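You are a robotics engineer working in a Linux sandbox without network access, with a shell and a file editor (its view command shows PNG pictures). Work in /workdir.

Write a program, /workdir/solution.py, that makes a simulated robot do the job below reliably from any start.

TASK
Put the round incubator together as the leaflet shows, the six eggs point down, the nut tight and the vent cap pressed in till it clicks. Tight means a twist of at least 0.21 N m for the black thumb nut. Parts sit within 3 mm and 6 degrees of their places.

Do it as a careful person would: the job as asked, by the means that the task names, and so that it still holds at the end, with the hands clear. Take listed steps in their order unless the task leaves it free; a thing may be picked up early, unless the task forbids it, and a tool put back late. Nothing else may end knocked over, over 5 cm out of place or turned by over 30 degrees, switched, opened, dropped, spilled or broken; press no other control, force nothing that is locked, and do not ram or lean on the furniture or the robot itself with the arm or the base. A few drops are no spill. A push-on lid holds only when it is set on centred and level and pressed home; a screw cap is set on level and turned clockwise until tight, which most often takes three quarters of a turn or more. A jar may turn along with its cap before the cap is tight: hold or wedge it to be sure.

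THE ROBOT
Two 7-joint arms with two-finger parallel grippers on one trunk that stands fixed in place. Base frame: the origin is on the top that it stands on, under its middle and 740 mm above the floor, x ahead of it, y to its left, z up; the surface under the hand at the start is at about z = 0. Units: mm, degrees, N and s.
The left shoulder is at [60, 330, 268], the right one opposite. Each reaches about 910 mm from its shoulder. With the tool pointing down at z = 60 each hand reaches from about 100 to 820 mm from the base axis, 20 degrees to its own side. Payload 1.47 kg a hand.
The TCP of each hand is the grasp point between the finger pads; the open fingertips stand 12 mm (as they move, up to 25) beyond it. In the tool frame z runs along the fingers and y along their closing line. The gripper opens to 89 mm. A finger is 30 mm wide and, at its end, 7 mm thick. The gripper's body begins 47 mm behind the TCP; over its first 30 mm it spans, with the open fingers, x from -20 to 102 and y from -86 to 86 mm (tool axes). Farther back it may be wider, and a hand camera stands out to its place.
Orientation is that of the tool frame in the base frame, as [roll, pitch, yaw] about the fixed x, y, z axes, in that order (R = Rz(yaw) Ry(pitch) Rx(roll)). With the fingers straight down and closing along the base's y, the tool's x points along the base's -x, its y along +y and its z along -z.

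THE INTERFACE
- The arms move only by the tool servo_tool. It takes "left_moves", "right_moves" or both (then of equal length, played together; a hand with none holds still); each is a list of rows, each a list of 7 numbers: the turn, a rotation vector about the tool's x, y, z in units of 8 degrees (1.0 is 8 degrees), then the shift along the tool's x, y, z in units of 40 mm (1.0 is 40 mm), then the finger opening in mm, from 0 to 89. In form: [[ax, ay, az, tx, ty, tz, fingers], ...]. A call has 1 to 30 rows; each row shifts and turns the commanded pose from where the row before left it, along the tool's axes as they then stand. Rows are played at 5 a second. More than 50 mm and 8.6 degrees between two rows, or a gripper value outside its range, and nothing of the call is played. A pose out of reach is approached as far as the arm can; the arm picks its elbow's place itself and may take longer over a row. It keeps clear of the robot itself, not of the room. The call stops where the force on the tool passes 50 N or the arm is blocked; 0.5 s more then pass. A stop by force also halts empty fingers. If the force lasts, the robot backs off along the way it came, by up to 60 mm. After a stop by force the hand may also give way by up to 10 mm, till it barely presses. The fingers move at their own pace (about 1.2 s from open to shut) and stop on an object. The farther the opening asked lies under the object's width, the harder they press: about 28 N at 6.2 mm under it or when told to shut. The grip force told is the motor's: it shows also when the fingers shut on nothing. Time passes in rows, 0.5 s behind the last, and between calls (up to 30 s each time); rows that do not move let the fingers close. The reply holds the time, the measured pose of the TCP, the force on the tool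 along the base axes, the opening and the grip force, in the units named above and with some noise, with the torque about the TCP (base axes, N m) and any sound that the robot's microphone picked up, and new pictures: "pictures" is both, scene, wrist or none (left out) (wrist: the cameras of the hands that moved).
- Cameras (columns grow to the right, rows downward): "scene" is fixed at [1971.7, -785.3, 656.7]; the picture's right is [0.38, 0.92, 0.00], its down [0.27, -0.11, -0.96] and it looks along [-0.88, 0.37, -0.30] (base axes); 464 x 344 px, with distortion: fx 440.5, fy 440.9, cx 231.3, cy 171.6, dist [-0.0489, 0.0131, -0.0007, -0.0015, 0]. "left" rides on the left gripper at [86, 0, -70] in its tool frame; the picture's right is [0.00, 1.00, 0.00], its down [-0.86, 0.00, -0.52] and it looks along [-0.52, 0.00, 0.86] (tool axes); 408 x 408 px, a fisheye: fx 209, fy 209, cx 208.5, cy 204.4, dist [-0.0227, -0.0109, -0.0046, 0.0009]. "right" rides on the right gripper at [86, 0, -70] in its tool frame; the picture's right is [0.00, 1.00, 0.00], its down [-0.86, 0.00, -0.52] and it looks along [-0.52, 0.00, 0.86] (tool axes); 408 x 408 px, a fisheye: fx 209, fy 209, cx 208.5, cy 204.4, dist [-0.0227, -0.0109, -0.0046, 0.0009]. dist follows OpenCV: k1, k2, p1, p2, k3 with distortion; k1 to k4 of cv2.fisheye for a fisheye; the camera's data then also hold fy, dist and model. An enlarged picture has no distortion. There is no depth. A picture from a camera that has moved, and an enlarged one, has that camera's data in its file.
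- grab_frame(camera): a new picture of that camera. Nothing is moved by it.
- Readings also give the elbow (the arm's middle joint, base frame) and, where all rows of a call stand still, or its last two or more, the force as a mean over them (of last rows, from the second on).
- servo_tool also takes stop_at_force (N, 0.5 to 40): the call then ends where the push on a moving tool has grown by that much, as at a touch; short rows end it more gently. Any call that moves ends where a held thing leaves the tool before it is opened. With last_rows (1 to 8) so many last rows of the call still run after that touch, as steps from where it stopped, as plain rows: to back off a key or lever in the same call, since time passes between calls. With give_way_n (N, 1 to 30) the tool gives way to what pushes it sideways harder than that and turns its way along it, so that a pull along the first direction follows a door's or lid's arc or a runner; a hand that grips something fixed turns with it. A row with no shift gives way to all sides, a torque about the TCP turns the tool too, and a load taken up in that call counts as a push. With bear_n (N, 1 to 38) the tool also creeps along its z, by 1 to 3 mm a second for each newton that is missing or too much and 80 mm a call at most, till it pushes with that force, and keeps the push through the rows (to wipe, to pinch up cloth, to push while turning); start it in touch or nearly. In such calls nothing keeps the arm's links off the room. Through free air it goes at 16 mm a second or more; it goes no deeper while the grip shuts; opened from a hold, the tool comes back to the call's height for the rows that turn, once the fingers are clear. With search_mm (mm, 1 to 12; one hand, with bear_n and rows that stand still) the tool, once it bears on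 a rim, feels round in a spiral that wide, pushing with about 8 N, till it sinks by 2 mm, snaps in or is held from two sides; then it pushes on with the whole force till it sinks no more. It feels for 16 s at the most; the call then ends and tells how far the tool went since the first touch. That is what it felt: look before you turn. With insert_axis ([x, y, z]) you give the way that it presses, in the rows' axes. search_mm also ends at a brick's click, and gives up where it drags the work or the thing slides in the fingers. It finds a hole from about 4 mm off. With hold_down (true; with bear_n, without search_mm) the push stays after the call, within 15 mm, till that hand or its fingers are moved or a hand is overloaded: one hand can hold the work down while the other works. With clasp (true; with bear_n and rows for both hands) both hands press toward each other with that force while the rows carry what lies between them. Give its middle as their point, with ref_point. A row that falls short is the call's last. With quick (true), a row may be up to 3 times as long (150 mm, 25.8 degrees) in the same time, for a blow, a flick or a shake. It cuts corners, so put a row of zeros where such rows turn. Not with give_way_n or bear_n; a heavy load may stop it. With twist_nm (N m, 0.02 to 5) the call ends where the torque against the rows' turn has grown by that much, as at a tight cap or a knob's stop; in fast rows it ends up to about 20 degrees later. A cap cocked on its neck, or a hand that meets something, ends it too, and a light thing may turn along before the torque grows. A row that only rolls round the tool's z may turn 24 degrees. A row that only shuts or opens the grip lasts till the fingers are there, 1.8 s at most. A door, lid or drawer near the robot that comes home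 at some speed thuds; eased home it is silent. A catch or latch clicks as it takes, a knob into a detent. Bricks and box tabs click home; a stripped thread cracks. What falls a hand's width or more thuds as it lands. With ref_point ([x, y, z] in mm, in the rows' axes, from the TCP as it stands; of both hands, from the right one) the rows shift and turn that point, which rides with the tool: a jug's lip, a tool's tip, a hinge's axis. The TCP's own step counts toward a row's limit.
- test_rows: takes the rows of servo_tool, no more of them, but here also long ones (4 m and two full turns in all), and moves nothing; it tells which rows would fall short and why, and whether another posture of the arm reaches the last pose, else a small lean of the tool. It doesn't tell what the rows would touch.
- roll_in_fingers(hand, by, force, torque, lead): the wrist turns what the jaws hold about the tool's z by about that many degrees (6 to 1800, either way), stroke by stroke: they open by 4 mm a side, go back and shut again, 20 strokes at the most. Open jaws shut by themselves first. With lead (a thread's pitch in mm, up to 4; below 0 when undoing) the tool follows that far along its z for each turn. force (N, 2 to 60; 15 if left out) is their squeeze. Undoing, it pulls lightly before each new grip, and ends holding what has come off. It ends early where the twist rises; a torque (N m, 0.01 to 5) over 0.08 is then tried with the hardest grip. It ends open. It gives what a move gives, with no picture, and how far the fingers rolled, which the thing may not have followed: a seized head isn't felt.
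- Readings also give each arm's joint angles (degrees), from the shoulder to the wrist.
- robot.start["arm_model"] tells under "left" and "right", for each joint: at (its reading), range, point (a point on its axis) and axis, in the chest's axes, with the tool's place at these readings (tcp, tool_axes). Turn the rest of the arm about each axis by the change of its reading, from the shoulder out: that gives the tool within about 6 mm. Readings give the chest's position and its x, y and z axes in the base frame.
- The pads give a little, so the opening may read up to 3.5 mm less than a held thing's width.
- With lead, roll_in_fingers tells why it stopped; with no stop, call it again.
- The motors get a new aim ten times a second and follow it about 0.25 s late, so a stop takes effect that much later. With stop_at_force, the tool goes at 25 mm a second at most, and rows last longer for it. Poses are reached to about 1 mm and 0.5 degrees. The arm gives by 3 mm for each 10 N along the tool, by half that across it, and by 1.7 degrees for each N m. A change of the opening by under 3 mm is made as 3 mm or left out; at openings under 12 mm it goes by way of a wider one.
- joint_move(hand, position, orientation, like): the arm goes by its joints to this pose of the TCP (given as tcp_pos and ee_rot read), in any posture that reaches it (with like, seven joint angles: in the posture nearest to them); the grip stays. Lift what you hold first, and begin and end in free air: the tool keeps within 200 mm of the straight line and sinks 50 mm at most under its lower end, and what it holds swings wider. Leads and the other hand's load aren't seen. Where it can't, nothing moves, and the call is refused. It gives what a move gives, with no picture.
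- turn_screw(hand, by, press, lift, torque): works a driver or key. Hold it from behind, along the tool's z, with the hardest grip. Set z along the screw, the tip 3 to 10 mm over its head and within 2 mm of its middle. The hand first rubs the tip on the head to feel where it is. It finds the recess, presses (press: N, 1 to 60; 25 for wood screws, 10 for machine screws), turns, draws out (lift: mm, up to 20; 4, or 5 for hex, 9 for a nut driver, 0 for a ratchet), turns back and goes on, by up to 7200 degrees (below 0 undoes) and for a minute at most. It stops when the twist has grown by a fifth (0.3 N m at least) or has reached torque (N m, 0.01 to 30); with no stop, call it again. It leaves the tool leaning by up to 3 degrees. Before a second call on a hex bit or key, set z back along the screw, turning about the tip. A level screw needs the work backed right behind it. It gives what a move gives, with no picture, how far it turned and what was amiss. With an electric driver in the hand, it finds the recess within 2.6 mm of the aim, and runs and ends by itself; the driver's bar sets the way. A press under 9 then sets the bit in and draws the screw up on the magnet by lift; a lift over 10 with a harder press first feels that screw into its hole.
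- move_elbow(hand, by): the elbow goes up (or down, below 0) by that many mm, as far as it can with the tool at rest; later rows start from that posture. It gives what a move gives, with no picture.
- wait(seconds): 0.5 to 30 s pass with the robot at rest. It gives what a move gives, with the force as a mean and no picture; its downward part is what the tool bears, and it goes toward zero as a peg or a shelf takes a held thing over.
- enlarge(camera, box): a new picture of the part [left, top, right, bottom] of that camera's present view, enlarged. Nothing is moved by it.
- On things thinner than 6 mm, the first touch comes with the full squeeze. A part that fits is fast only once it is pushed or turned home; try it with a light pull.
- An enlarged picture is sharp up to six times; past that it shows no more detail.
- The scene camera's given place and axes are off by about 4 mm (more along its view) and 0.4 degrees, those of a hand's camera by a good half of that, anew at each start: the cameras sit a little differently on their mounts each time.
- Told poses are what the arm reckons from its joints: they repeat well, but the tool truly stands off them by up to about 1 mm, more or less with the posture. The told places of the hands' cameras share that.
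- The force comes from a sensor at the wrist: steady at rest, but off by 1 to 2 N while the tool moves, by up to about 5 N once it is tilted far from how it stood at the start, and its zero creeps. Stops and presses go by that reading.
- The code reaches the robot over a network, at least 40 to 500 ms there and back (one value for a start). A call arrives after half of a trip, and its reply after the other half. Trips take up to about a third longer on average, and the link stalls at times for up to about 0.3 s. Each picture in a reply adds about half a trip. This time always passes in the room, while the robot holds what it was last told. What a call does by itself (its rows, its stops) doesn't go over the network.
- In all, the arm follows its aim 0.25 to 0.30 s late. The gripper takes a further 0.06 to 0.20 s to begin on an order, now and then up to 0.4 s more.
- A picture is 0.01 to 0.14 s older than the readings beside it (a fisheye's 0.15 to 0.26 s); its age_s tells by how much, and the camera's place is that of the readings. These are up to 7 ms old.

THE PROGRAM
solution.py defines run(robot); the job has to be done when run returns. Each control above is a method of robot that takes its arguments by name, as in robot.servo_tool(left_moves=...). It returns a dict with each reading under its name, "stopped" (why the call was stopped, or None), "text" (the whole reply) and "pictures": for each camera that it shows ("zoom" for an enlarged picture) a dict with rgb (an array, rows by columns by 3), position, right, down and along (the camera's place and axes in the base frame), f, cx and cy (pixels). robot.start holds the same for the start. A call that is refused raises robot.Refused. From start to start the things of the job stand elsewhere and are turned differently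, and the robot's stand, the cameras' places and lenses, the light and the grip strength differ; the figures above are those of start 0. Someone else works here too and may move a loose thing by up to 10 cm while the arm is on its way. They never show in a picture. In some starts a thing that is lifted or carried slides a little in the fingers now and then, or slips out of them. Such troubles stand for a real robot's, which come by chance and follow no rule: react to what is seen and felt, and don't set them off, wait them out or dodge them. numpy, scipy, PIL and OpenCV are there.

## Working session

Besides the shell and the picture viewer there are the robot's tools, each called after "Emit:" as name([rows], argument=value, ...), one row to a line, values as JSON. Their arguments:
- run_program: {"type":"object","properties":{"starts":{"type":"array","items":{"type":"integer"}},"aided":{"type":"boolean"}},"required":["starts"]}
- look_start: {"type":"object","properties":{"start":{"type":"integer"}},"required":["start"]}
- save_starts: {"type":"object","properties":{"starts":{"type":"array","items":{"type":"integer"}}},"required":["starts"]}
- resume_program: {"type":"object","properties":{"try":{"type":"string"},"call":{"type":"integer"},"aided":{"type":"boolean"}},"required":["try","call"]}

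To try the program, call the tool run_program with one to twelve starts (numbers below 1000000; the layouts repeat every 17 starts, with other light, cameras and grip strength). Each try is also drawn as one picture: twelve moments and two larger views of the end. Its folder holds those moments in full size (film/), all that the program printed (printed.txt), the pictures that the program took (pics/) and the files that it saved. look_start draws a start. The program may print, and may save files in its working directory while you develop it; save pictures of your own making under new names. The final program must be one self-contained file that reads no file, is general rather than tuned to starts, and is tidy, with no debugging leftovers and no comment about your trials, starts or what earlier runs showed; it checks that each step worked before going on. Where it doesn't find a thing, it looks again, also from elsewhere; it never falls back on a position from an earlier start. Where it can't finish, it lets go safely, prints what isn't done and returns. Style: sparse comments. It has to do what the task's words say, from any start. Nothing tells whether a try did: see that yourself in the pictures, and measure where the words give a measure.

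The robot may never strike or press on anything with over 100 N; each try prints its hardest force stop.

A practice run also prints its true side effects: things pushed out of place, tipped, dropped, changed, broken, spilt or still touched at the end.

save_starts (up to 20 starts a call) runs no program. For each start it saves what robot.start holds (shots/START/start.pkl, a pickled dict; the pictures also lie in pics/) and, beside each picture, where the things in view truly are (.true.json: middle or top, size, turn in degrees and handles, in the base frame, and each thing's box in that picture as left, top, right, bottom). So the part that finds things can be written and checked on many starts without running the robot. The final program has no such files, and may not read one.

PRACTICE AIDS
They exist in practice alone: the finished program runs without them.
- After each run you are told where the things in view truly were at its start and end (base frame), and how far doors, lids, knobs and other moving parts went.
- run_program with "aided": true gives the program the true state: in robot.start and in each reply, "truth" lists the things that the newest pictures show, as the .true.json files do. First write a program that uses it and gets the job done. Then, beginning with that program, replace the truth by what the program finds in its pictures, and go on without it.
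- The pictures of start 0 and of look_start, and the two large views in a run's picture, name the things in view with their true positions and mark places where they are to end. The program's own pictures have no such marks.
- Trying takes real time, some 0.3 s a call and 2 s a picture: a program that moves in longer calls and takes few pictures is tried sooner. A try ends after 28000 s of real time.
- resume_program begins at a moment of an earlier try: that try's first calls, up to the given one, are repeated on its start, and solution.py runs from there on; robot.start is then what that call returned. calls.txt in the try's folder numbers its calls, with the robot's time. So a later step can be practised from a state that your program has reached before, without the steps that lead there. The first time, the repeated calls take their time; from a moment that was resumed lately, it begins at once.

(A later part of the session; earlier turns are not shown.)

```bash
cd /workdir; cat src/90_job.py
```

```text
# ---------------------------------------------------------------- the job

OUTLOOKS = ((20, 310, 0), (62, 295, 0), (50, 400, 0), (35, 520, 15), (26, 640, 35), PARKED)
SEATED = 4.5        # a part that stops higher than this over its seat is not in
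PECKS = [*polar(0.8, range(0, 360, 60)), *polar(1.6, range(0, 360, 30))]
NUT_HOME = 76       # the nut's height when it is run down
NUT_LEAD = 1.0
TIGHT = 0.29        # N m, with a margin for the noise in the readings


class Job:
    def __init__(self, robot):
        self.rig = Rig(robot)
        self.bench = Bench(self.rig)
        self.parked = set()
        self.load = None            # the working hand and the thing that it holds
        self.held = None            # that thing's pose in the tool frame
        self.missed = {}            # things that were not found in their places, and by which hand
        self.side_views = {}        # of things that have fallen over and were not touched since
        self.unchecked = set()      # mounted parts that were seen from one side only, or may have been knocked
        self.base_seen = False      # whether the base was looked for since the last part went on
        self.searches = 0           # how often since then no part was found that could be taken
        self.stand_home = None      # where the leaflet's stand belongs, once it has been lifted aside

    # Getting about with empty hands

    def rise(self, hand):
        rig, tool, obstacles = self.rig, self.rig.tool(hand), self.bench.obstacles(hand)
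        if tool[2, 3] < 100:
            rig.move(hand, max((upward(tool, 60), backward(tool, 60)),
                               key=lambda end: obstacles.tool_room(gripper_balls(rig.opening[hand]), end)))
        for enough in (HIGH - 15, HIGH - 60, HIGH - 160):
            tool = rig.tool(hand)
            if tool[2, 3] > enough:
                return
            way = self.bench.things and way_up(rig.arms[hand], obstacles, rig.joints(hand), tool, rig.opening[hand])
            with suppress(Trouble):
                return rig.go(hand, way[0] if way else upward(tool, HIGH - tool[2, 3]), within=12)
            rig.call("move_elbow", hand=hand, by=120)
        raise Trouble(f"the {hand} hand does not get up")

    def park(self, hand):
        if hand not in self.parked:
            self.rise(hand)
            target = outlook(self.rig.arms[hand], *PARKED)
            self.rig.swing(hand, target, self.rig.arms[hand].posture(target))
            self.parked.add(hand)

    def arrive(self, hand, entry, joints):
        self.park(HANDS[hand == "left"])
        self.rise(hand)
        self.parked.discard(hand)
        self.rig.swing(hand, entry, joints)

    def approach(self, hand, hover, entry, opening, onward=()):
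        """Goes to a pose over the table, straight if it is near and else by the entry, if it can go onward."""
        rig, arm, obstacles = self.rig, self.rig.arms[hand], self.bench.obstacles(hand)
        path, planned = spaced([rig.tool(hand), hover], 12), arm.follow(entry[1], spaced([entry[0], hover], 30))
        near = hand not in self.parked and len(path) <= 16
        straight = near and planned and obstacles.tool_room(gripper_balls(opening), path).min() > 8
        posture = passable(arm, obstacles, rig.joints(hand), path) if straight else None
        if posture is None or np.abs(posture - planned[-1]).max() > 30:
            self.arrive(hand, *entry)
        if not rig.can_follow(hand, [hover, *onward]):
            raise Trouble(f"the {hand} arm cannot go the planned way")
        rig.opening[hand] = opening
        rig.go(hand, hover)
        postures = arm.follow(rig.joints(hand), spaced([hover, *onward[:1]], 25))
        if postures and obstacles.arm_room(arm, postures) < 0:
            raise Trouble(f"the {hand} arm would not stay clear on its way down")

    def make_room(self):
        for hand in HANDS:
            self.rise(hand)
        for hand in ("right", "left", "right"):
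            with suppress(Trouble):
                self.park(hand)
        if len(self.parked) < 2:
            raise Trouble("the arms could not be parked")

    # Looking

    def survey(self):
        pictures = []
        for hand, view in product(HANDS, OUTLOOKS):
            target = outlook(self.rig.arms[hand], *view)
            self.arrive(hand, target, self.rig.arms[hand].posture(target))
            self.rig.grip(hand, 89)
            pictures.append(self.rig.frame(hand))
        return pictures

    def look_around(self, hand, thing):
        """Whole and enlarged views of a thing, from as many as three sides."""
        rig, arm, obstacles = self.rig, self.rig.arms[hand], self.bench.obstacles(hand)
        ahead, pictures = bearing(thing.pose[:3, 3] - arm.shoulder), []
        for side in (-105, 0, 105):
            for lean, height in product((0, 12, 24, 36), (140, 180, 230)):
                hover = (shift(*thing.middle) @ turn(*polar(lean, ahead - 90)) @ pointing_down(ahead + side)
                         @ shift(-20, 0, -height))
                handy = obstacles.tool_room(gripper_balls(89), hover) > 15 and strain(arm, hover[None])[0] < 25
                approach = handy and way_in(arm, obstacles, backward(hover, -BACK_OFF), 89)
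                if approach:
                    with suppress(Trouble):
                        self.approach(hand, hover, approach[1], 89)
                        pictures += [rig.frame(hand), rig.zoom(hand, thing.middle, min(thing.kind.radius + 30, 85))]
                    break
        for picture in pictures:
            picture.blockers = self.bench.blockers(thing)
        return pictures

    def views_of(self, hand, thing):
        """Views of a thing from two sides at least, by this hand or else by the other; or none."""
        for looker in (hand, HANDS[hand == "left"]):
            if len(pictures := self.look_around(looker, thing)) >= 4:
                return pictures
        return []

    def calibrate(self, hand):
        """Finds how the camera sits on the hand, from views of the base or else of the carousel."""
        for thing in self.bench.named("base") + self.bench.named("carousel"):
            pictures, eye, loose = self.look_around(hand, thing), self.rig.eyes[hand], freedoms(4, 4, yaw=3)
            if len(pictures) < 4:
                continue
            eye.mount, rough, results = np.zeros(6), copy(thing), []
            fit(rough, pictures, loose, (10, 7, 5), thing.kind.colour)
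            for depth in (0, -5, 5):
                eye.mount, trial = depth * np.array([-0.52, 0, 0.86, 0, 0, 0]), copy(rough)
                met = fit(trial, pictures, loose, (6, 5, 4, 3, 2.5, 2, 1.5, 1, 0.7, 0.7), calibrate=True)
                results.append((met, trial.pose, eye.mount))
            met, thing.pose, eye.mount = max(results, key=lambda result: result[0])
            if met < 0.55:
                eye.mount = np.zeros(6)
                raise Trouble(f"the {thing.name} is not where it was seen")
            return

    def get_bearings(self):
        self.make_room()
        pictures = self.survey()
        self.bench.take_stock(pictures)
        if not self.bench.named("base"):
            raise Trouble("the base was not found")
        for hand in HANDS[::-1]:
            self.calibrate(hand)
        self.bench.base.seat = np.eye(4)
        self.bench.follow(self.bench.base)
        self.bench.refine(pictures)
        return True

    def close_up(self, hand, thing, centre=None):
        """An enlarged view of a thing, or of its part around a centre."""
        radius = thing.kind.radius + 26
        picture = self.rig.zoom(hand, *((thing.middle, radius) if centre is None else (centre, min(radius, 80))))
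        picture.blockers = self.bench.blockers(thing)
        return picture

    def locate(self, hand, thing, pictures):
        """Finds out from close views how and where exactly a loose thing lies."""
        trial = copy(thing)
        if self.bench.examine(trial, pictures) < 0.5:
            self.bench.mistakes.append(copy(thing))
            raise Missing(hand, thing)
        thing.pose = trial.pose

    def measure(self, hand, thing, centre=None, lean=0):
        """The exact pose of a thing that should be within a few millimetres of its place, at its known height."""
        picture, yaw = self.close_up(hand, thing, centre), bool(thing.kind.turns)
        freedom = freedoms(2, 2, 0.8, lean, lean, yaw, pivot=thing.middle - thing.pose[:3, 3])
        trials = [copy(thing), copy(thing)]
        search(trials[1], [picture], 8, 1, (-6, -3, 0, 3, 6) if thing.name == "carousel" else (0,))
        met, trial = max(((fit(trial, [picture], freedom), trial) for trial in trials), key=lambda pair: pair[0])
        if met < 0.5:
            raise Missing(hand, thing)
        return upward(trial.pose, thing.middle[2] - trial.middle[2])

    def find_again(self, hand, thing):
        """Looks for a thing that is not where it was: around the hand, on the base, and all over the table."""
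        rig, bench = self.rig, self.bench
        rig.call("wait", seconds=2)
        self.rise(hand)
        rig.grip(hand, 89)
        if thing.seat is not None:
            if not (bench.find_base([rig.frame(hand)]) or bench.find_base(self.survey())):
                raise Trouble("the base was not found again")
            if not bench.mounted("carousel") and (pictures := self.look_around(hand, bench.base)):
                match(bench.base, pictures, turned=True)
                bench.follow(bench.base)
            self.base_seen = True
            return
        if thing.name == "egg" and bench.counts["egg"] > COUNTS["egg"] - rig.crashes:
            bench.counts["egg"] -= 1
            bench.things.remove(thing)
            raise Trouble("an egg has broken")
        self.unchecked.update(bench.mounted("egg"))
        last = thing.middle
        leads = [lambda: bench.glimpse(thing, rig.frame(hand)), lambda: self.inspect(hand, thing, bench.base)]
        leads = [] if bench.in_well(thing) else leads[::-1 if bench.on_base(thing) else 1]
        if not any(lead() and (thing.seat is not None or self.inspect(hand, thing, thing)) for lead in leads):
            bench.take_stock(self.survey())
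        elif norm(thing.middle - last) > 5:
            thing.refused = []

    def inspect(self, hand, thing, place):
        """Looks from several sides for a thing on the base or at its own place; gives whether it may be there."""
        if not (pictures := self.views_of(hand, place)):
            return place is thing
        self.side_views[thing] = pictures[1::2] * (place is thing)
        return self.bench.find_near(thing, pictures, place.middle, 45 if place is thing else 125 + thing.kind.extent)

    def draw_back(self):
        """Shifts the held thing out of the camera's view of what is under it; gives whether there is room for that."""
        (hand, thing), rig = self.load, self.rig
        obstacles, tool = self.bench.obstacles(hand, thing), rig.tool(hand)
        path = spaced([tool, shift(*polar(-40, heading_of(tool))) @ tool], 15)
        balls = np.vstack([gripper_balls(thing.kind.width), carried_balls(thing, inverse(self.held), 0)])
        if (obstacles.tool_room(balls, path).min() < 8
                or passable(rig.arms[hand], obstacles, rig.joints(hand), path) is None):
            return False
        rig.go(hand, path[-1])
        thing.pose = rig.tool(hand) @ self.held
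        return True

    def check_guide(self, hand, thing, goal):
        """Measures anew where the base stands, by the part that takes the thing."""
        centre = goal[:3, 3] + polar(thing.kind.radius, heading_of(self.rig.tool(hand)), 10)
        (guide,) = self.bench.mounted(GUIDES[thing.name])
        for again in (False, True):
            if not again or thing.name == "carousel" and self.draw_back():
                with suppress(Missing):
                    guide.pose = self.measure(hand, guide, centre)
                    return self.bench.follow(guide)
        if not self.base_seen:
            self.bench.find_base([self.rig.frame(hand)])
            raise Missing(hand, self.bench.base)

    def check_hold(self):
        """Measures how the thing sits between the fingers."""
        hand, thing = self.load
        tool = self.rig.tool(hand)
        thing.pose = tool @ self.held
        picture = self.close_up(hand, thing)
        yaw, pivot = 2 * bool(thing.kind.turns), thing.middle - thing.pose[:3, 3]
        best = copy(thing)
        met = fit(best, [picture], freedoms(1, 1, 0.6, 0, 0.5, yaw, tool, pivot))
        best.pose = upward(best.pose, thing.middle[2] - best.middle[2])
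        sweeps = [(15, 1.5, range(-16, 17, 8), tool @ turn(x=90), colour) for colour in (thing.kind.colour, None)]
        for sweep in [*sweeps, (4, 0.8)] * (met < 0.75):
            slid = copy(thing)
            search(slid, [picture], *sweep)
            slid_met = fit(slid, [picture], freedoms(3, 1, 3, 0, 6, yaw, tool, pivot), (3, 2.5, 2, 1.5, 1, 0.7, 0.7))
            if slid_met > max(met + min(0.06 + norm(slid.middle - best.middle) / 40, 0.3), 0.55):
                best, met = slid, slid_met
        if met < 0.35:
            raise Trouble(f"the {thing.name} does not sit in the fingers as it should")
        thing.pose, self.held = best.pose, inverse(tool) @ best.pose

    # Handling

    def take(self, plan):
        """Grips the plan's thing; gives False where it does not lie as the plan assumed."""
        rig, thing, hand, kind = self.rig, plan.thing, plan.hand, plan.thing.kind
        grip = thing.pose @ plan.grasp
        thing.refused.append((hand, grip))
        onward = [grip, *plan.path, plan.goal @ plan.grasp]
        self.approach(hand, backward(grip, BACK_OFF), plan.entry, thing.opening, onward)
        earlier = self.side_views.pop(thing, [])
        views = [view for view in earlier if view.eye is rig.eyes[hand]] + [self.close_up(hand, thing)]
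        self.locate(hand, thing, views)
        doubtful = tilt_of(thing.pose) > DOUBTFUL and len(views) == 1
        if doubtful:
            views += self.look_around(hand, thing)[1::2]
            self.locate(hand, thing, views)
            self.bench.book(thing)
        if doubtful or differ(grip, thing.pose @ plan.grasp, 5, 8):
            thing.refused.pop()
            if doubtful or len(views) > 1:
                self.side_views[thing] = views[:4] + [view for view in earlier if view.eye is not rig.eyes[hand]]
            return False
        grip = thing.pose @ plan.grasp
        rig.go(hand, backward(grip, BACK_OFF - 25))
        rig.move(hand, grip, stride=5, stop_at_force=5)
        thing.pose = self.measure(hand, thing)
        if differ(rig.tool(hand), thing.pose @ plan.grasp, 3.5, 10):
            raise Trouble(f"the fingers did not get around the {thing.name}")
        self.load, self.held, thing.seat = (hand, thing), inverse(rig.tool(hand)) @ thing.pose, None
        self.held[1, 3] -= apply(self.held, kind.middle)[1]
< truncated lines 288-350 >
...ED if plan.final else 7):
                break
            path.insert(0, upward(rig.tool(hand), path[0][2, 3] - rig.tool(hand)[2, 3]))
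        else:
            raise Trouble(f"the {thing.name} did not go in")
        self.let_go()
        thing.pose, thing.refused = shift(*(thing.pose - goal)[:2, 3]) @ goal, []
        rig.go(hand, upward(rig.tool(hand), BACK_OFF))
        if not plan.final:
            thing.pose = thing.kind.resting(thing.pose, *thing.middle[:2])
        else:
            found = self.measure(hand, thing, lean=5)
            if norm(apply(found, thing.kind.middle) - thing.middle) > 4 or tilt_of(found) > 15:
                raise Missing(hand, thing)
            if tilt_of(found) > DOUBTFUL:
                thing.pose = found
            else:
                thing.seat, self.base_seen, self.searches = seat, False, 0
                self.unchecked.add(thing)

    def carry_out(self, plan):
        if self.take(plan):
            self.deliver(plan)

    @contextmanager
    def braced(self):
        """Reports what goes wrong inside, and notes what has to be looked for."""
        try:
            yield
        except Trouble as trouble:
            print(trouble)
            if isinstance(trouble, Missing):
                self.missed[trouble.thing] = trouble.hand

    def unload(self):
        """Sets down what is still held; by feel, and an egg on the spot, if it is not clear how it sits."""
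        (hand, thing), rig = self.load, self.rig
        thing.pose = rig.tool(hand) @ self.held
        if rig.gripping(hand):
            with self.braced():
                plan = self.bench.plan_onward(hand, thing, AIMS[1:])
                try:
                    self.check_hold()
                except Trouble:
                    if thing.name != "egg":
                        rig.go(hand, *upward(np.array(plan.path), thing.kind.extent - 20), stop_at_force=8)
                else:
                    self.deliver(plan)
        if self.load:
            if rig.gripping(hand):
                rig.move(hand, upward(rig.tool(hand), -rig.tool(hand)[2, 3]), stride=5, stop_at_force=8)
            thing.pose, self.missed[thing] = rig.tool(hand) @ self.held, hand
            self.let_go()

    def recover(self):
        if self.load:
            self.unload()
        while self.missed:
            thing, hand = self.missed.popitem()
            if thing in self.bench.things:
                self.find_again(hand, thing)

    def push(self, plan):
        """Pushes a thing clear of what it lies against."""
        rig, thing, hand = self.rig, plan.thing, plan.hand
        start = thing.pose @ plan.grasp
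        self.approach(hand, backward(start, BACK_OFF), plan.entry, 0, [start, *plan.path])
        self.missed[thing] = hand
        if not rig.move(hand, start, stride=5, stop_at_force=4)["stopped"]:
            rig.move(hand, plan.path[-1], stride=5, stop_at_force=6)
            thing.pose = plan.goal
        rig.move(hand, backward(rig.tool(hand), BACK_OFF))

    def take_over(self, hand, dome):
        """Grips the knob of the dome that the other hand holds out."""
        rig, kind = self.rig, dome.kind
        ready, grip = handing_over(rig.arms[hand], (0, 0, fingertip(kind.width) - 18))
        self.parked.discard(hand)
        rig.opening[hand] = 89
        rig.go(hand, ready, backward(grip, BACK_OFF))
        rig.move(hand, grip, stride=5, stop_at_force=3)
        if differ(rig.tool(hand), grip, 6, 5) or abs(rig.grip(hand, kind.width - kind.squeeze) - kind.width) > 4:
            rig.grip(hand, 89)
            rig.go(hand, backward(grip, BACK_OFF), ready)
            raise Trouble("the fingers did not close on the dome's knob")
        self.bench.things.append(dome)
        self.load, self.held = (hand, dome), inverse(rig.tool(hand)) @ dome.pose
        self.held[1, 3] -= apply(self.held, kind.middle)[1]

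    def turn_over(self, plan):
        """Passes the overturned dome from hand to hand, so that it hangs the right way up."""
        rig, dome, hand, other = self.rig, plan.thing, plan.hand, HANDS[plan.hand == "left"]
        grip, slowly = dome.pose @ plan.grasp, {"stride": 20, "twirl": 5}
        dome.refused.append((hand, grip))
        self.approach(hand, backward(grip, BACK_OFF), plan.entry, dome.kind.opening, [grip, *plan.path])
        self.bench.things.remove(dome)
        self.locate(hand, dome, [self.close_up(hand, dome)])
        grip = dome.pose @ plan.grasp
        if not rig.move(hand, grip, stride=5, stop_at_force=3)["stopped"] and 1 < rig.grip(hand, 0) < 9:
            with self.braced():
                rig.go(hand, *plan.path, **slowly)
                self.take_over(other, Thing("dome", plan.goal @ shift(z=95) @ turn(x=180)))
            if not self.load:
                rig.move(hand, upward(grip, rig.tool(hand)[2, 3] - grip[2, 3]), **slowly)
                rig.move(hand, grip, stride=5, stop_at_force=3)
        rig.grip(hand, dome.kind.opening)
        rig.go(hand, backward(rig.tool(hand), BACK_OFF))
        if self.load:
            rig.go(hand, handing_over(rig.arms[hand])[0])
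            self.park(hand)
            rig.go(other, handing_over(rig.arms[other])[0], **slowly)

    def move_stand(self, home=None):
        """Lifts the leaflet's stand home, or else aside."""
        rig, stand = self.rig, self.bench.stand
        plan = plan_stand_move(self.bench, self.bench.stand_places(home))
        if not plan:
            raise Trouble("no way to move the leaflet's stand was found")
        hand, grip, end = plan.hand, stand.pose @ plan.grasp, plan.goal @ plan.grasp
        self.approach(hand, backward(grip, BACK_OFF), plan.entry, STAND_OPENING, [grip, *plan.path, end])
        if self.stand_home is None:
            self.stand_home = levelled(stand.pose)
        if not rig.move(hand, grip, stride=5, stop_at_force=3)["stopped"] and 0.5 < rig.grip(hand, 0) < 8:
            with self.braced():
                rig.go(hand, *plan.path, stride=8, twirl=2)
            rig.move(hand, upward(rig.tool(hand), -40), stride=3, stop_at_force=3)
        rig.grip(hand, STAND_OPENING)
        stand.pose = rig.tool(hand) @ inverse(plan.grasp)
        rig.move(hand, backward(rig.tool(hand), BACK_OFF))
        self.bench.take_stock(self.survey())

    # The steps

    def free_parts(self):
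        """Lifts the leaflet's stand aside if it rests on something; gives whether that is not needed."""
        if not self.bench.stand or not 2.8 < tilt_of(self.bench.stand.pose) < 20:
            return True
        self.move_stand()
        return False

    def restore_stand(self):
        if not self.bench.stand:
            self.bench.take_stock(self.survey())
        elif differ(self.bench.stand.pose, self.stand_home, 35, 15):
            self.move_stand(self.stand_home)
        else:
            return True
        return False

    def mount(self, name):
        """Makes one move towards having all parts of a kind in their places; gives whether they are."""
        bench = self.bench
        loose = [thing for thing in bench.named(name) if thing.seat is None]
        toppled = [thing for thing in loose if thing.stance != "upright" and not thing.propped]
        strays = [thing for thing in loose if bench.on_base(thing)]
        overturned = bench.named(f"overturned {name}")
        if plan := bench.plan(strays or loose) or bench.plan_clearing(strays):
            self.carry_out(plan)
        elif plan := toppled and plan_push(bench, toppled[0]):
            self.push(plan)
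        elif plan := overturned and plan_holding_out(bench, overturned[0]):
            self.turn_over(plan)
        elif len(bench.mounted(name)) < bench.counts[name]:
            self.searches += 1
            bench.take_stock(self.survey())
            fallen = Thing(name, bench.base.pose)
            if len(bench.named(name)) < bench.counts[name] and self.inspect(HANDS[0], fallen, bench.base):
                bench.things.append(fallen)
            elif self.searches == 2 and bench.stand and tilt_of(bench.stand.pose) < 20:
                self.move_stand()
        return len(bench.mounted(name)) == bench.counts[name]

    def check_eggs(self):
        """Looks at the eggs from several sides, as one view does not show every lean."""
        bench, hand = self.bench, min(HANDS, key=lambda hand: hand in self.parked)
        (carousel,) = bench.mounted("carousel")
        pictures = self.views_of(hand, carousel)[1::2]
        if pictures and match(copy(carousel), pictures) > 0.5:
            for egg in self.unchecked & set(bench.mounted("egg")):
                seen = copy(egg)
                for picture in pictures:
                    picture.blockers = bench.blockers(egg)
                if match_propped(seen, pictures) < 0.5:
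                    egg.seat, self.missed[egg] = None, hand
                elif tilt_of(seen.pose) > ASKEW:
                    egg.seat, egg.pose = None, seen.pose
        elif pictures and not self.base_seen:
            raise Missing(hand, bench.base)
        self.unchecked.clear()

    def mount_eggs(self):
        if self.mount("egg") and self.unchecked:
            self.check_eggs()
        return len(self.bench.mounted("egg")) == self.bench.counts["egg"]

    def mount_dome(self):
        """A dome that has fallen is taken off the base, and the eggs are checked again before it goes on."""
        bench = self.bench
        for dome in set(bench.named("dome")) - set(bench.mounted("dome")):
            if plan := self.unchecked and bench.on_base(dome) and bench.plan([dome], AIMS[1:]):
                self.carry_out(plan)
            if plan or not self.mount_eggs():
                return False
        return self.mount("dome")

    def hover_over(self, thing, height, opening):
        """Brings the handier hand upright over a mounted thing; gives it and its pose at a height on that thing."""
        choices = []
        for (hand, arm), side in product(self.rig.arms.items(), (-30, 0, -60, 30, -90, 60)):
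            heading = bearing(thing.pose[:3, 3] - arm.shoulder) + side
            tool = shift(*apply(thing.pose, (0, 0, height))) @ pointing_down(heading)
            choices.append((strain(arm, tool[None])[0] + 2 * (hand in self.parked), hand, tool))
        for _, hand, tool in sorted(choices, key=lambda choice: choice[0]):
            approach = way_in(self.rig.arms[hand], self.bench.obstacles(hand), tool, opening)
            if approach:
                self.approach(hand, upward(tool, 45), approach[1], opening, [tool])
                thing.pose = self.measure(hand, thing)
                return hand, shift(*apply(thing.pose, (0, 0, height))) @ pose(tool[:3, :3])
        raise Trouble(f"no hand can get over the {thing.name}")

    def twist_firmly(self, hand):
        """Turns what is between the fingers on, bearing down so that the base stays; gives the largest twist."""
        rig = self.rig
        rest, torques = rig.read(hand, "wrist_force"), [rig.read(hand, "ft_torque")[2]]
        rig.grip(hand, 0)
        for down, angle in [(2, 0)] * 2 + [(0, 0)] * 2 + [(0, 3)] * 21:
            rig.creep(hand, np.r_[0.12 * (rig.read(hand, "wrist_force") - rest)[:2], -down], angle)
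            torques.append(rig.read(hand, "ft_torque")[2])
            twist = np.convolve(torques, (0.5, 0.5), "valid").max() - np.mean(torques[:5])
            if twist > TIGHT + 0.06:
                break
        return twist

    def tighten(self, name):
        rig, (nut,) = self.rig, self.bench.mounted(name)
        height, opening = NUT_HOME + 5 - nut.seat[2, 3] + fingertip(nut.kind.width), nut.kind.width + 12
        hand, grip = self.hover_over(nut, height, opening)
        self.missed[nut] = hand
        if rig.move(hand, grip, stride=5, stop_at_force=5)["stopped"]:
            raise Trouble("the fingers did not get around the nut")
        for _ in range(10):
            reply = rig.call("roll_in_fingers", hand=hand, by=360, force=20, torque=0.1, lead=NUT_LEAD)
            nut.seat = shift(z=max(nut.seat[2, 3] - NUT_LEAD * reply.get("fingers rolled", 0) / 360, NUT_HOME + 2))
            rig.go(hand, shift(*grip[:3, 3]) @ pointing_down(heading_of(rig.tool(hand)) + 40), within=1.5)
            if reply["stopped"]:
                break
        tight = self.twist_firmly(hand) > TIGHT and nut.seat[2, 3] < NUT_HOME + 3
        rig.grip(hand, opening)
        rig.go(hand, upward(rig.tool(hand), BACK_OFF))
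        if tight:
            nut.seat = shift(z=NUT_HOME)
        return tight

    def press_home(self, name):
        rig, (cap,) = self.rig, self.bench.mounted(name)
        hand, top = self.hover_over(cap, 26 + fingertip(0), 0)
        rig.go(hand, upward(top, 12), within=0.6)
        rest = rig.read(hand, "wrist_force")
        rig.move(hand, upward(top, -5), stride=3, stop_at_force=4)
        heard = None
        for _ in range(14):
            force = rig.read(hand, "wrist_force") - rest
            if heard or force[2] > 44:
                break
            heard = rig.creep(hand, np.r_[0.12 * force[:2], -2.5]).get("heard")
        rig.move(hand, upward(rig.tool(hand), 80))
        if not heard:
            raise Trouble("the cap did not click")
        return True

    def persist(self, tries, action, *arguments):
        """Repeats an action until it is done, and recovers from what goes wrong on the way."""
        for _ in range(tries):
            with self.braced():
                self.recover()
                if action(*arguments):
                    return True
            if self.searches > 3:
                break
        return False

    def assemble(self):
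        """Takes the leaflet's steps in order; gives those that are not done."""
        steps = [("find the base", 3, self.get_bearings),
                 ("free the parts under the leaflet's stand", 4, self.free_parts),
                 ("put the pots in", 30, self.mount, "pot"),
                 ("put the carousel on", 15, self.mount, "carousel"),
                 ("put the nut on", 20, self.mount, "nut"),
                 ("tighten the nut", 6, self.tighten, "nut"),
                 ("put the eggs in", 50, self.mount_eggs),
                 ("put the dome on", 25, self.mount_dome),
                 ("put the cap in", 20, self.mount, "cap"),
                 ("press the cap home", 3, self.press_home, "cap")]
        while steps and self.persist(*steps[0][1:]):
            steps.pop(0)
        self.searches = 0
        if self.rig.crashes:
            steps.append(("replace the broken egg",))
        if self.stand_home is not None and not self.persist(4, self.restore_stand):
            steps.append(("put the leaflet's stand back",))
        return [step[0] for step in steps]


def run(robot):
    job = Job(robot)
    undone = job.assemble()
    with job.braced():
        if job.load:
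            job.unload()
        job.make_room()
    print("Not done: " + "; ".join(undone) if undone else "The incubator is put together.")
```

```bash
cd /workdir; cat src/80_bench.py
```

```text
# ---------------------------------------------------------------- what is known of the table

def outlook(arm, inward, radius, lean):
    """A pose high over the table, at a bearing towards the other arm and a distance from the shoulder."""
    heading = -inward * np.sign(arm.shoulder[1])
    return shift(*(polar(radius, heading, HIGH) + arm.shoulder * (1, 1, 0))) @ pointing_down(heading, lean)


PARKED = (-10, 310, 0)
BERTH = 55          # how far the robot keeps its arms from each other
DOUBTFUL = 3.5      # a part that seems to lean more than this in one view is looked at from other sides
ASKEW = 4.5         # a part that still leans more than this may be out of tolerance
AIMS = ("mount", "stand up", "tip over", "set down")


class Bench:
    """The things on the table, and the plans for moving them."""

    def __init__(self, rig):
        self.rig = rig
        self.things, self.stand, self.table = [], None, None
        self.counts = dict(COUNTS)  # of the things that are whole
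        self.mistakes = []          # things as they were thought to lie where they were then not found

    def named(self, name):
        return [thing for thing in self.things if thing.name == name]

    def mounted(self, *names):
        return [thing for name in names for thing in self.named(name) if thing.seat is not None]

    @property
    def base(self):
        return self.named("base")[0]

    def obstacles(self, hand, without=None):
        """What a hand has to avoid while the other one is parked."""
        other = self.rig.arms[HANDS[hand == "left"]]
        parked = outlook(other, *PARKED)
        body = np.vstack([other.link_balls(other.posture(parked)), placed(gripper_balls(89), parked)[-5:]])
        fixed = np.vstack([MAST, other.column + (0, 0, 0, 25, 0, 0, 0), balls_as_solids(body + (0, 0, 0, BERTH))])
        things = [thing for thing in self.things if thing is not without]
        return Obstacles(things, self.stand and self.stand.pose, fixed, self.rig.arms[hand].column)

    def blockers(self, thing, without=None):
        """The opaque solids around a thing."""
        solids = np.vstack([MAST[:8]] + [solids_of(other)[-1 if other.name == "dome" else 0:]
                                         for other in self.things if other not in (thing, without)])
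        return solids[norm(solids[:, :2] - thing.pose[:2, 3]) < solids[:, 3] + thing.kind.radius + 80]

    def free_seats(self, thing):
        others = [shift(*other.middle) for other in self.named(thing.name) if other is not thing]
        return [seat for seat in SEATS[thing.name] if all(gap(self.base.pose @ seat, other) > 35 for other in others)]

    def free_places(self, thing):
        """Places on the bare table from where a hand can take the thing to the base, each with a cost."""
        radius = thing.kind.extent
        places = self.table.grid[::4, ::4][self.table.inside[::4, ::4] > max(radius + 35, 90)]
        handy = np.zeros(len(places), bool)
        for arm in self.rig.arms.values():
            if norm((self.base.pose[:3, 3] - arm.shoulder)[:2]) < 600:
                handy |= np.abs(norm((places - arm.shoulder)[:, :2]) - 450) < 190
        places = places[handy & (places[:, 0] > 180)]
        obstacles = self.obstacles("left", thing)
        room = obstacles.room(np.c_[places + (0, 0, 20), np.full(len(places), radius)], table=False)
        costs = (norm(places - thing.pose[:3, 3]) + norm(places - self.base.pose[:3, 3]) / 2) / 25
        costs += 700 / np.clip(room, 1, 70) - (thing.stance != "upright") * np.minimum(room, 130) / 8
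        chosen = []
        for i in np.argsort(costs):
            if room[i] > 14 and len(chosen) < 14 and all(norm(places[i] - place) > 50 for _, place in chosen):
                chosen.append((costs[i], places[i]))
        return chosen

    def goals(self, thing, aim):
        """The poses in which a thing is mounted, stood up, tipped over or set down turned, and their costs."""
        if aim == "mount":
            angles = range(0, 360, 360 // (thing.kind.turns or 24))
            goals = [(self.base.pose @ seat @ turn(z=angle), gap(self.base.pose @ seat, thing.pose) / 60)
                     for seat in self.free_seats(thing) for angle in angles]
        else:
            lying = [turn(y=90) @ turn(z=spin) for spin in range(0, 360, 15)]
            ways = {"stand up": [np.eye(4)],
                    "tip over": lying * (thing.stance == "upside down"),
                    "set down": [thing.pose] * (thing.stance != "upright")}[aim]
            lift = (aim == "tip over") * max(0, 21 - thing.kind.radius)     # the fingers reach below a small part
            stances = [(shift(z=lift) @ turn(z=angle) @ thing.kind.resting(way),
                        (aim == "set down") * abs(wrapped(angle - 90)) / 20)
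                       for way in ways for angle in range(0, 360, 15)]
            goals = [(shift(*place) @ stance, cost + extra) for cost, place in self.free_places(thing)
                     for stance, extra in stances]
        return [np.array(column) for column in zip(*goals)]

    def plan(self, things, aims=AIMS):
        """A plan that mounts one of the things, or else sets it down so that it is easier to take; or None."""
        stages = ("mount", 25), ("stand up", 61), ("mount", 61), ("tip over", 145), ("set down", 180)
        for (aim, lean), thing in product(stages, sorted(things, key=lambda thing: gap(thing.pose, self.base.pose))):
            goals = aim in aims and self.goals(thing, aim)
            plan = goals and plan_move(self, thing, *goals, lean, aim == "mount")
            if plan:
                return plan
        return None

    def plan_clearing(self, strays):
        """A plan that takes a mounted part out again because it hems in a fallen one; or None."""
        for stray in strays:
            for thing in self.mounted(stray.name):
                goals = gap(shift(*stray.middle), thing.pose) < 52 and self.goals(thing, "stand up")
                if plan := goals and plan_move(self, thing, *goals, 25, False):
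                    return plan
        return None

    def plan_onward(self, hand, thing, aims):
        """A plan for what the hand already holds."""
        arm, obstacles, tool = self.rig.arms[hand], self.obstacles(hand, thing), self.rig.tool(hand)
        for aim in aims:
            goals = self.goals(thing, aim)
            handy = goals and handy_goals(arm, obstacles, thing, tool, *goals)
            way = handy and way_to(arm, obstacles, thing, tool, self.rig.joints(hand), handy)
            if way:
                return Plan(thing, hand, inverse(thing.pose) @ tool, (), *way, aim == "mount")
        raise Trouble(f"no way onward with the {thing.name} was found")

    def stand_places(self, home=None):
        """Clear places for the leaflet's stand, the best first: close to home, or else well aside."""
        start, aside = self.stand.pose, home is None
        faces = stand_points(30)[0]
        foot = apply(start, faces[faces[:, 2] < 3])
        hollows = foot[foot[:, 2] > 22] * (1, 1, 0)       # a part may be hidden here
        solids = np.vstack([solids_of(thing) for thing in self.things] + [MAST[:1]]
                           + [arm.column for arm in self.rig.arms.values()])

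        def room(stand):
            return stand_distances(stand, solids[:, :3] * (1, 1, 0)) - solids[:, 3]

        home, places = levelled(start if aside else home), []
        for goal in around(home, 240, 20, range(-45, 46, 15)) if aside else around(home, 30, 10):
            depth, free = self.table.depth(apply(goal, faces)).min(), room(goal).min()
            if free > 12 and (not aside or depth > -35 and gap(goal, home) > 70) and all(
                    (room(between(start, goal, share)) > np.minimum(room(start) - 25, 0)).all()
                    for share in (0.25, 0.5, 0.75)):
                uncovered = np.minimum(stand_distances(goal, hollows), 90).sum()
                comfort = 3 * min(free, 90) + 2 * min(depth, 0) + uncovered / 4
                places.append((gap(goal, home) + norm(rotation_vector(inverse(home) @ goal)) - aside * comfort, goal))
        return [goal for _, goal in sorted(places, key=lambda place: place[0])]

    def on_base(self, thing):
        return norm(thing.middle[:2] - self.base.pose[:2, 3]) < 92 + thing.kind.extent

    def in_well(self, thing):
        wells = [apply(holder.pose, (*well, 30)) for holder in self.named("holder") for well in WELLS]
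        near = any(norm(well - thing.middle) < 16 for well in wells)
        return near and thing.name == "egg" and thing.stance == "upright"

    def examine(self, thing, pictures):
        """Finds out how a loose thing rests, and where exactly; gives the share of its edges that are met."""
        if self.in_well(thing):
            return match_in_well(thing, pictures)
        return (match_propped if thing.propped else match_on_table)(thing, pictures)

    def book(self, thing):
        """Notes a thing as mounted if it sits in one of its seats."""
        for seat in self.free_seats(thing):
            if norm(apply(self.base.pose @ seat, thing.kind.middle) - thing.middle) < 4 and tilt_of(thing.pose) < ASKEW:
                thing.seat, thing.pose = seat, self.base.pose @ seat

    def follow(self, reference):
        """Moves the base and all that is mounted on it along with one of these parts."""
        base = reference.pose @ inverse(reference.seat)
        for thing in self.mounted(*KINDS):
            thing.pose = upward(base, -base[2, 3]) @ thing.seat

    def sightings(self, name, views, others, count, rotation=np.eye(3), least=0.95, **region):
        """The likeliest things of a kind that the views show beside the others."""
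        found = []
        for score, place in spots(name, views, self.table, others, count=count + 7, **region):
            if score > 0.35:
                thing = Thing(name, pose(rotation, place))
                score += match(thing, views, turned=True)
                score -= 0.15 * sum(old.name == name and gap(old.pose, thing.pose) < 12 for old in self.mistakes)
                found.append((score, thing))
        return [thing for score, thing in sorted(found, key=lambda pair: -pair[0])[:count] if score > least]

    def take_stock(self, pictures):
        """Finds the stand and all that is not mounted yet in views of the whole table."""
        self.table = Table(pictures)
        self.stand = find_stand(pictures, self.table, self.stand)
        views = [picture.without(self.stand) for picture in pictures]
        self.things = [thing for thing in self.things if thing.seat is not None]
        for name, count in self.counts.items():
            if missing := count - len(self.named(name)):
                self.things += self.sightings(name, views, self.things, missing)
            if name == "dome":
                if not self.named(name):
                    self.things += self.sightings("overturned dome", views, self.things, 1, least=0.75)
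                self.things += filter(None, [find_holder(views, self.table, self.things)])

    def refine(self, pictures):
        """Measures everything in the same views again, now that the cameras are known better."""
        if self.stand:
            fit_stand(self.stand, pictures)
        views = [picture.without(self.stand) for picture in pictures]
        for thing in self.things:
            if thing.name == "egg":
                self.examine(thing, views)
            elif thing.name not in ("base", "holder"):
                match(thing, views)

    def find_base(self, pictures):
        """Looks for the base around its last place, by its uppermost large part; gives whether it was found."""
        top = self.mounted("base", "carousel", "dome")[-1]
        views = [picture.without(self.stand) for picture in pictures]
        for seen in self.sightings(top.name, views, [], 1, top.pose[:3, :3], centre=top.pose[:3, 3], reach=190):
            top.pose = seen.pose
            self.follow(top)
            return True
        return False

    def glimpse(self, thing, picture):
        """Moves a thing to the likeliest place nearby that a single view shows; gives whether there is one."""
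        views, others = [picture.without(self.stand)], [other for other in self.things if other is not thing]
        for seen in self.sightings(thing.name, views, others, 1, least=0.6, centre=thing.middle * (1, 1, 0), reach=190):
            self.examine(seen, views)
            thing.pose = seen.pose
            return True
        return False

    def find_near(self, thing, pictures, centre, reach):
        """Looks from several sides for a thing that may lie any way, also on others; gives whether it is there."""
        wide = [picture for picture in pictures if picture.wide]
        others = [other for other in self.things
                  if other is not thing and (other.name == thing.name or not self.on_base(other))]
        score, place = max((spots(thing.name, wide, self.table, others, (*centre[:2], level), reach, 1)[0]
                            for level in range(0, 140, 6)), key=lambda spot: spot[0])
        seen = Thing(thing.name, shift(*place))
        for picture in pictures:
            picture.blockers = self.blockers(seen, thing)
        seats = [self.base.pose @ seat for seat in self.free_seats(thing)]
        starts = [seen.pose] + [seat for seat in seats if gap(seat, seen.pose) < 12]
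        met = best_of(seen, starts, lambda trial: match_any_way(trial, pictures))
        resting = Thing(thing.name, shift(*place[:2]) @ turn(z=bearing(seen.pose[:, 0])))
        if place[2] < 20 and not self.on_base(resting) and (plain := self.examine(resting, pictures)) > met - 0.1:
            met, seen = plain, resting
        if score < 0.35 or met < 0.45:
            return False
        thing.pose = seen.pose
        self.book(thing)
        return True
```

```bash
cd /workdir; cat src/30_world.py; grep -n "def gripper_balls" -A32 src/20_shapes.py; tail -70 runs/083_start1038/calls.txt | awk '{printf "%s:%s ", $1, $4}'; ls runs/083_start1038/pics | tail -40
```

```text
# ---------------------------------------------------------------- the room

def solid_distances(solids, points):
    """Distance of each point from each upright ring with rounded edges."""
    x, y, inner, outer, bottom, top, rounding = solids.T.astype(np.float32)
    points = points.astype(np.float32)[..., None]
    radial = np.hypot(points[..., 0, :] - x, points[..., 1, :] - y)
    across = np.maximum(radial - outer + rounding, np.where(inner > 0, inner - radial, -np.inf))
    along = np.maximum(points[..., 2, :] - top, bottom - points[..., 2, :]) + rounding
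    return np.hypot(np.maximum(across, 0), np.maximum(along, 0)) + np.minimum(np.maximum(across, along), 0) - rounding


def stand_distances(stand, points):
    """Distance of each point from the leaflet's board, its foot and the struts between them."""
    local = apply(inverse(stand), points)
    front, top, rear = STAND
    corners = [(front, top), (front, rear), (front + 0.65 * (top - front), rear)]
    distances = []
    for (a, b), half_width in zip(corners, (STAND_HALF_WIDTH, STAND_HALF_WIDTH, 130)):
        share = np.clip((local[..., 1:] - a) @ (b - a) / norm(b - a) ** 2, 0, 1)
        across = norm(local[..., 1:] - a - share[..., None] * (b - a))
        distances.append(np.hypot(across, np.maximum(np.abs(local[..., 0]) - half_width, 0)))
    return np.min(distances, 0) - 2


def solids_of(thing):
    solids = np.array(thing.kind.solids, float)
    centres = apply(thing.pose, np.c_[solids[:, :2], solids[:, 4:6].mean(1)])
    half = (solids[:, 5] - solids[:, 4]) / 2
    if tilt_of(thing.pose) > 20:
        half = solids[:, 3] = np.maximum(half, solids[:, 3])
    return np.c_[centres[:, :2], solids[:, 2:4], centres[:, 2] - half, centres[:, 2] + half, solids[:, 6]]


def balls_as_solids(balls):
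    x, y, z, radius = balls.T
    return np.c_[x, y, 0 * x, radius, z - radius, z + radius, radius]


def placed(balls, tool):
    """Balls in the tool frame, carried to one pose or to several."""
    centres = apply(np.asarray(tool), balls[:, :3])
    return np.concatenate([centres, np.broadcast_to(balls[:, 3:], centres.shape[:-1] + (1,))], -1)


class Obstacles:
    """What one hand has to keep clear of."""

    def __init__(self, things, stand, fixed, own):
        self.level = np.vstack([fixed] + [solids_of(t) for t in things if tilt_of(t.pose) < 5])
        self.tilted = [(inverse(t.pose), np.array(t.kind.solids)) for t in things if tilt_of(t.pose) >= 5]
        self.stand, self.own = stand, own

    def room(self, balls, own=True, table=True):
        """The free space around each ball."""
        points = balls[..., :3]
        low, high = points.reshape(-1, 3).min(0) - 140, points.reshape(-1, 3).max(0) + 140
        solids = np.vstack([self.level] + [self.own] * own)
        near = (np.abs(solids[:, :2] - (low + high)[:2] / 2) < (high - low)[:2] / 2 + solids[:, 3:4]).all(1)
        solids = solids[near & (solids[:, 5] > low[2])]
        room = np.minimum(points[..., 0] + 190, 200)
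        if table:
            room = np.minimum(room, points[..., 2])
        if len(solids):
            room = np.minimum(room, solid_distances(solids, points).min(-1))
        for frame, shape in self.tilted:
            room = np.minimum(room, solid_distances(shape, apply(frame, points)).min(-1))
        if self.stand is not None:
            room = np.minimum(room, stand_distances(self.stand, points) - 4)
        return room - balls[..., 3]

    def tool_room(self, balls, tools):
        """The free space around the balls of a tool at each of its poses."""
        return self.room(placed(balls, tools)).min(-1)

    def arm_room(self, arm, postures):
        balls = np.array([arm.link_balls(joints) for joints in postures])
        return min(self.room(balls, own=False).min(), self.room(balls[:, :4]).min())
137:def gripper_balls(opening):
138-    """Balls (x, y, z, radius) that fill the gripper, in the tool frame."""
139-    tip, half = fingertip(opening), opening / 2
140-    side = [(x, half + 3.5, tip - z, 3.5) for x in (-12, -4, 4, 12) for z in (3.5, 11, 20, 33)]
141-    side += [(x, half + 8, tip - z, 5) for x in (-4, 4) for z in (16, 27)]
142-    side += [(0, half + 13, tip - 44, 14), (0, half + 26, tip - 61, 15), (0, half / 2 + 32, tip / 2 - 76, 16),
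143-             (4, 26, -72, 26), (3, 24, -98, 32), (0, 14, -124, 38)]
144-    side += [(x, y, -53, 8) for x in (-13, 22) for y in (14, 28, 42)] + [(-50, 12, z, 7) for z in (-76, -103)]
145-    middle = [(-11, 0, -56, 11), (22, 0, -56, 11),
146-              (0, 0, -75, 28), (-40, 0, -90, 17), (0, 0, -150, 44), (88, 0, -72, 22), (58, 0, -100, 12)]
147-    return np.array(side + [(x, -y, z, r) for x, y, z, r in side] + middle, float)
148-
149-
150-def carried_balls(thing, grasp, sag):
151-    """Balls that fill a thing that hangs by sag under its place, in the frame of the tool that holds it at grasp."""
152-    balls = []
153-    for x, y, _, outer, bottom, top, rounding in thing.kind.solids:
154-        radius = max(rounding, min(outer, top - bottom, 12) / 2)
155-        ring = polar(outer - radius, np.arange(0, 360, max(12, 500 / outer) if outer > radius else 360))
156-        balls += [(*(p + (x, y, bottom + radius)), radius) for p in ring]
157-    balls = np.array(balls)
158-    return np.c_[apply(inverse(thing.pose @ grasp) @ upward(thing.pose, -sag), balls[:, :3]), balls[:, 3]]
159-
160-
161-MAST = np.array([(0, 0, 0, 48, 0, 46, 0)] + [(x, 0, 0, 32, 40, 112, 0) for x in (15, -30, -75)]
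162-                + [(x, y, 0, 20, 85, 120, 0) for x in (30, 58) for y in (-14, 14)]
163-                + [(-15 - 0.27 * (z - 100), 0, 0, 24, z - 24, z + 24, 24) for z in range(125, 800, 35)], float)
164-
165-
166-class Arm:
167-    """Kinematics of one arm."""
168-
169-    def __init__(self, model, start):
815:servo_tool 816:grab_frame 817:joint_move 818:joint_move 819:servo_tool 820:grab_frame 821:joint_move 822:servo_tool 823:grab_frame 824:joint_move 825:servo_tool 826:grab_frame 827:joint_move 828:servo_tool 829:grab_frame 830:joint_move 831:servo_tool 832:grab_frame 833:joint_move 834:servo_tool 835:grab_frame 836:joint_move 837:test_rows 838:servo_tool 839:servo_tool 840:servo_tool 841:servo_tool 842:servo_tool 843:servo_tool 844:servo_tool 845:servo_tool 846:joint_move 847:joint_move 848:servo_tool 849:grab_frame 850:joint_move 851:servo_tool 852:grab_frame 853:joint_move 854:servo_tool 855:grab_frame 856:joint_move 857:servo_tool 858:grab_frame 859:joint_move 860:servo_tool 861:grab_frame 862:joint_move 863:servo_tool 864:grab_frame 865:joint_move 866:joint_move 867:servo_tool 868:grab_frame 869:joint_move 870:servo_tool 871:grab_frame 872:joint_move 873:servo_tool 874:grab_frame 875:joint_move 876:servo_tool 877:grab_frame 878:joint_move 879:servo_tool 880:grab_frame 881:joint_move 882:servo_tool 883:grab_frame 884:joint_move 868_left.json
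868_left.png
871_left.json
871_left.png
875_right.json
875_right.png
878_right.json
878_right.png
881_right.json
881_right.png
884_right.json
884_right.png
887_right.json
887_right.png
891_right.json
891_right.png
905_left.json
905_left.png
908_left.json
908_left.png
911_left.json
911_left.png
914_left.json
914_left.png
917_left.json
917_left.png
920_left.json
920_left.png
924_right.json
924_right.png
927_right.json
927_right.png
930_right.json
930_right.png
933_right.json
933_right.png
936_right.json
936_right.png
939_right.json
939_right.png
```

```bash
cd /workdir; sed -n 166,260p src/30_world.py; cat dev/a19.py | head -40; grep -n '"egg"' -A8 src/20_shapes.py | head -60; sed -n 285,355p src/90_job.py
```

```text
from a6 import *
import time
def bench_at(R,n):
    c=ctx(R,max(int(f[-8:-4]) for f in glob.glob(R.d+'/c[0-9]*.pkl') if int(f[-8:-4])<=n))
    b=Bench(None); b.things=c['things']; b.table=Table([R.pic(k) for k in R.nums[:12]]); b.stand=c['stand'] is not None and Thing('stand',c['stand']) or None
    return b
if __name__=='__main__':
  items=[]
  for d,name,n,cen,reach in (('062_start195','nut',236,(203,105),60),('062_start195','nut',279,(203,105),60),('062_start195','nut',300,(203,85),60),('062_start197','dome',451,(495,49),230),('062_start197','dome',474,(495,49),230),('062_start197','dome',533,(495,49),230)):
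    R=Run(d); b=bench_at(R,n); ns=[k for k in R.nums if k<=n][-6:]; P=[R.pic(k) for k in ns]
    t=b.named(name)[0]; t0=time.time(); r=b.find_near(t,P,cen,reach)
    print(d,n,ns,r,t.middle,t.pose[:3,3],round(tilt_of(t.pose),1),t.propped,[(x['centre'],x['tilt']) for x in R.truth(n,name)],round(time.time()-t0,1))
68:    "egg": Kind("egg", EGG, [], [(0, 0, 0, 21, 9, 55, 21), (0, 0, 0, 14, 0, 28, 14)],
69-                width=41.5, opening=60, tips=(24, 17.2), lead=12, sag=6, lies=(84, 99)),
70-    "dome": Kind("teal", [(24.1, 75), (24.1, 95)], [(24.1, 95, 0, 0), (17.05, 95, 0, 0), (15.55, 93.5, 0, 0)],
71-                 [(0, 0, 0, 94.5, 0, 48, 0), (0, 0, 0, 94.5, 5, 75, 35), (0, 0, 15.4, 24, 72, 95, 0)],
72-                 width=48, opening=66, squeeze=8, tips=(77.5, 77)),
73-    "overturned dome": Kind("teal", [(24.2, 21), (24.2, 22)], [(15.5, 22, 0, 0)],
74-                            [(0, 0, 0, 24, 0, 22, 0), (0, 0, 0, 94.5, 20, 56, 18), (0, 0, 90, 94.5, 47, 95, 0)],
75-                            opening=30),
76-    "cap": Kind("red", [(13.8, 0), (15, 1.5), (20.05, 10), (20.05, 24), (18, 26)], [(20.05, 24, 0, 0)],
--
85:    "egg": [shift(*polar(58, angle, 46)) for angle in range(30, 360, 60)],
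86-    "dome": [shift(z=48)],
87-    "cap": [shift(z=135)],
88-}
89:GUIDES = {"pot": "base", "carousel": "base", "nut": "carousel", "egg": "carousel", "dome": "carousel", "cap": "dome"}
90:COUNTS = {"base": 1, "carousel": 1, "dome": 1, "pot": 3, "cap": 1, "egg": 6, "nut": 1}
91-
92-# The leaflet's stand, seen from the side as (y, z): the front edge, the board's top and the foot's rear edge.
93-STAND = np.array([(-96.5, 1.5), (53, 265), (96.5, 1.5)])
94-STAND_HALF_WIDTH = 210
95-STAND_OPENING = 56
96-
97-
98-@dataclass(eq=False)
            raise Trouble(f"the fingers did not get around the {thing.name}")
        self.load, self.held, thing.seat = (hand, thing), inverse(rig.tool(hand)) @ thing.pose, None
        self.held[1, 3] -= apply(self.held, kind.middle)[1]
        if abs(rig.grip(hand, kind.width - kind.squeeze) - kind.width + 0.5) > 3 or not rig.gripping(hand):
            self.let_go()
            raise Trouble(f"the fingers did not close on the {thing.name}")
        return True

    def height_over(self, goal):
        """How far the held thing is above its goal."""
        hand, thing = self.load
        if not self.rig.gripping(hand):
            raise Trouble(f"the {thing.name} slipped out")
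        thing.pose = self.rig.tool(hand) @ self.held
        return thing.pose[2, 3] - goal[2, 3]

    def lower(self, goal, lead):
        """Sets the held thing down at the goal; where it meets the rim of its guide, it tries places close around."""
        (hand, thing), rig = self.load, self.rig
        target, gently = goal @ inverse(self.held), {"stop_at_force": 3 if thing.name == "egg" else 4.5}
        rig.go(hand, upward(target, rig.tool(hand)[2, 3] - target[2, 3]), within=1.5)
        if not rig.move(hand, upward(target, lead + 4), stride=5, **gently)["stopped"]:
            rig.go(hand, upward(target, lead + 4), within=0.5)
            rig.move(hand, upward(target, -4), stride=3, **gently)
        for aside in PECKS:
            height = self.height_over(goal)
            if thing.name == "egg" or not SEATED < height < lead + 3:
                break
            aim = shift(*aside) @ target
            rig.move(hand, upward(rig.tool(hand), 3), upward(aim, height + 3), upward(aim, -4), stride=2.2, **gently)

    def let_go(self):
        hand, thing = self.load
        self.rig.grip(hand, thing.kind.release)
        self.load = None

    def come_to_rim(self, path):
        """Carries an egg along the low part of its path into the base; gives the safest way on from there."""
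        (hand, egg), rig = self.load, self.rig
        low = np.flatnonzero(apply(np.array(path) @ self.held, [egg.kind.middle])[:, 0, 2] < 70)
        if len(low):
            rig.go(hand, *path[:low[-1] + 1], stride=STRIDE)
            self.check_hold()
            path = path[low[-1]:]
        return way_over_rim(rig.arms[hand], self.bench.obstacles(hand, egg), rig.joints(hand), self.bench.base.pose,
                            egg, rig.tool(hand), path[-1]) or path

    def deliver(self, plan):
        rig, bench, thing, hand = self.rig, self.bench, plan.thing, plan.hand
        path = plan.path
        for _ in range(5):
            seat = inverse(bench.base.pose) @ plan.goal
            if thing.name == "egg" and plan.final and not bench.on_base(thing):
                path = self.come_to_rim(path)
            rig.go(hand, *path, stride=STRIDE)
            self.check_hold()
            if plan.final:
                self.check_guide(hand, thing, plan.goal)
            goal = bench.base.pose @ seat if plan.final else plan.goal
            if differ(plan.goal @ plan.grasp, goal @ inverse(self.held), 6, 6):
                plan = bench.plan_onward(hand, thing, AIMS if plan.final else AIMS[1:])
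                path = plan.path
                continue
            plan.goal, path = goal, [rig.tool(hand)]
            self.lower(goal, thing.kind.lead if plan.final else 1)
            if self.height_over(goal) < (SEATED if plan.final else 7):
                break
            path.insert(0, upward(rig.tool(hand), path[0][2, 3] - rig.tool(hand)[2, 3]))
        else:
            raise Trouble(f"the {thing.name} did not go in")
        self.let_go()
```

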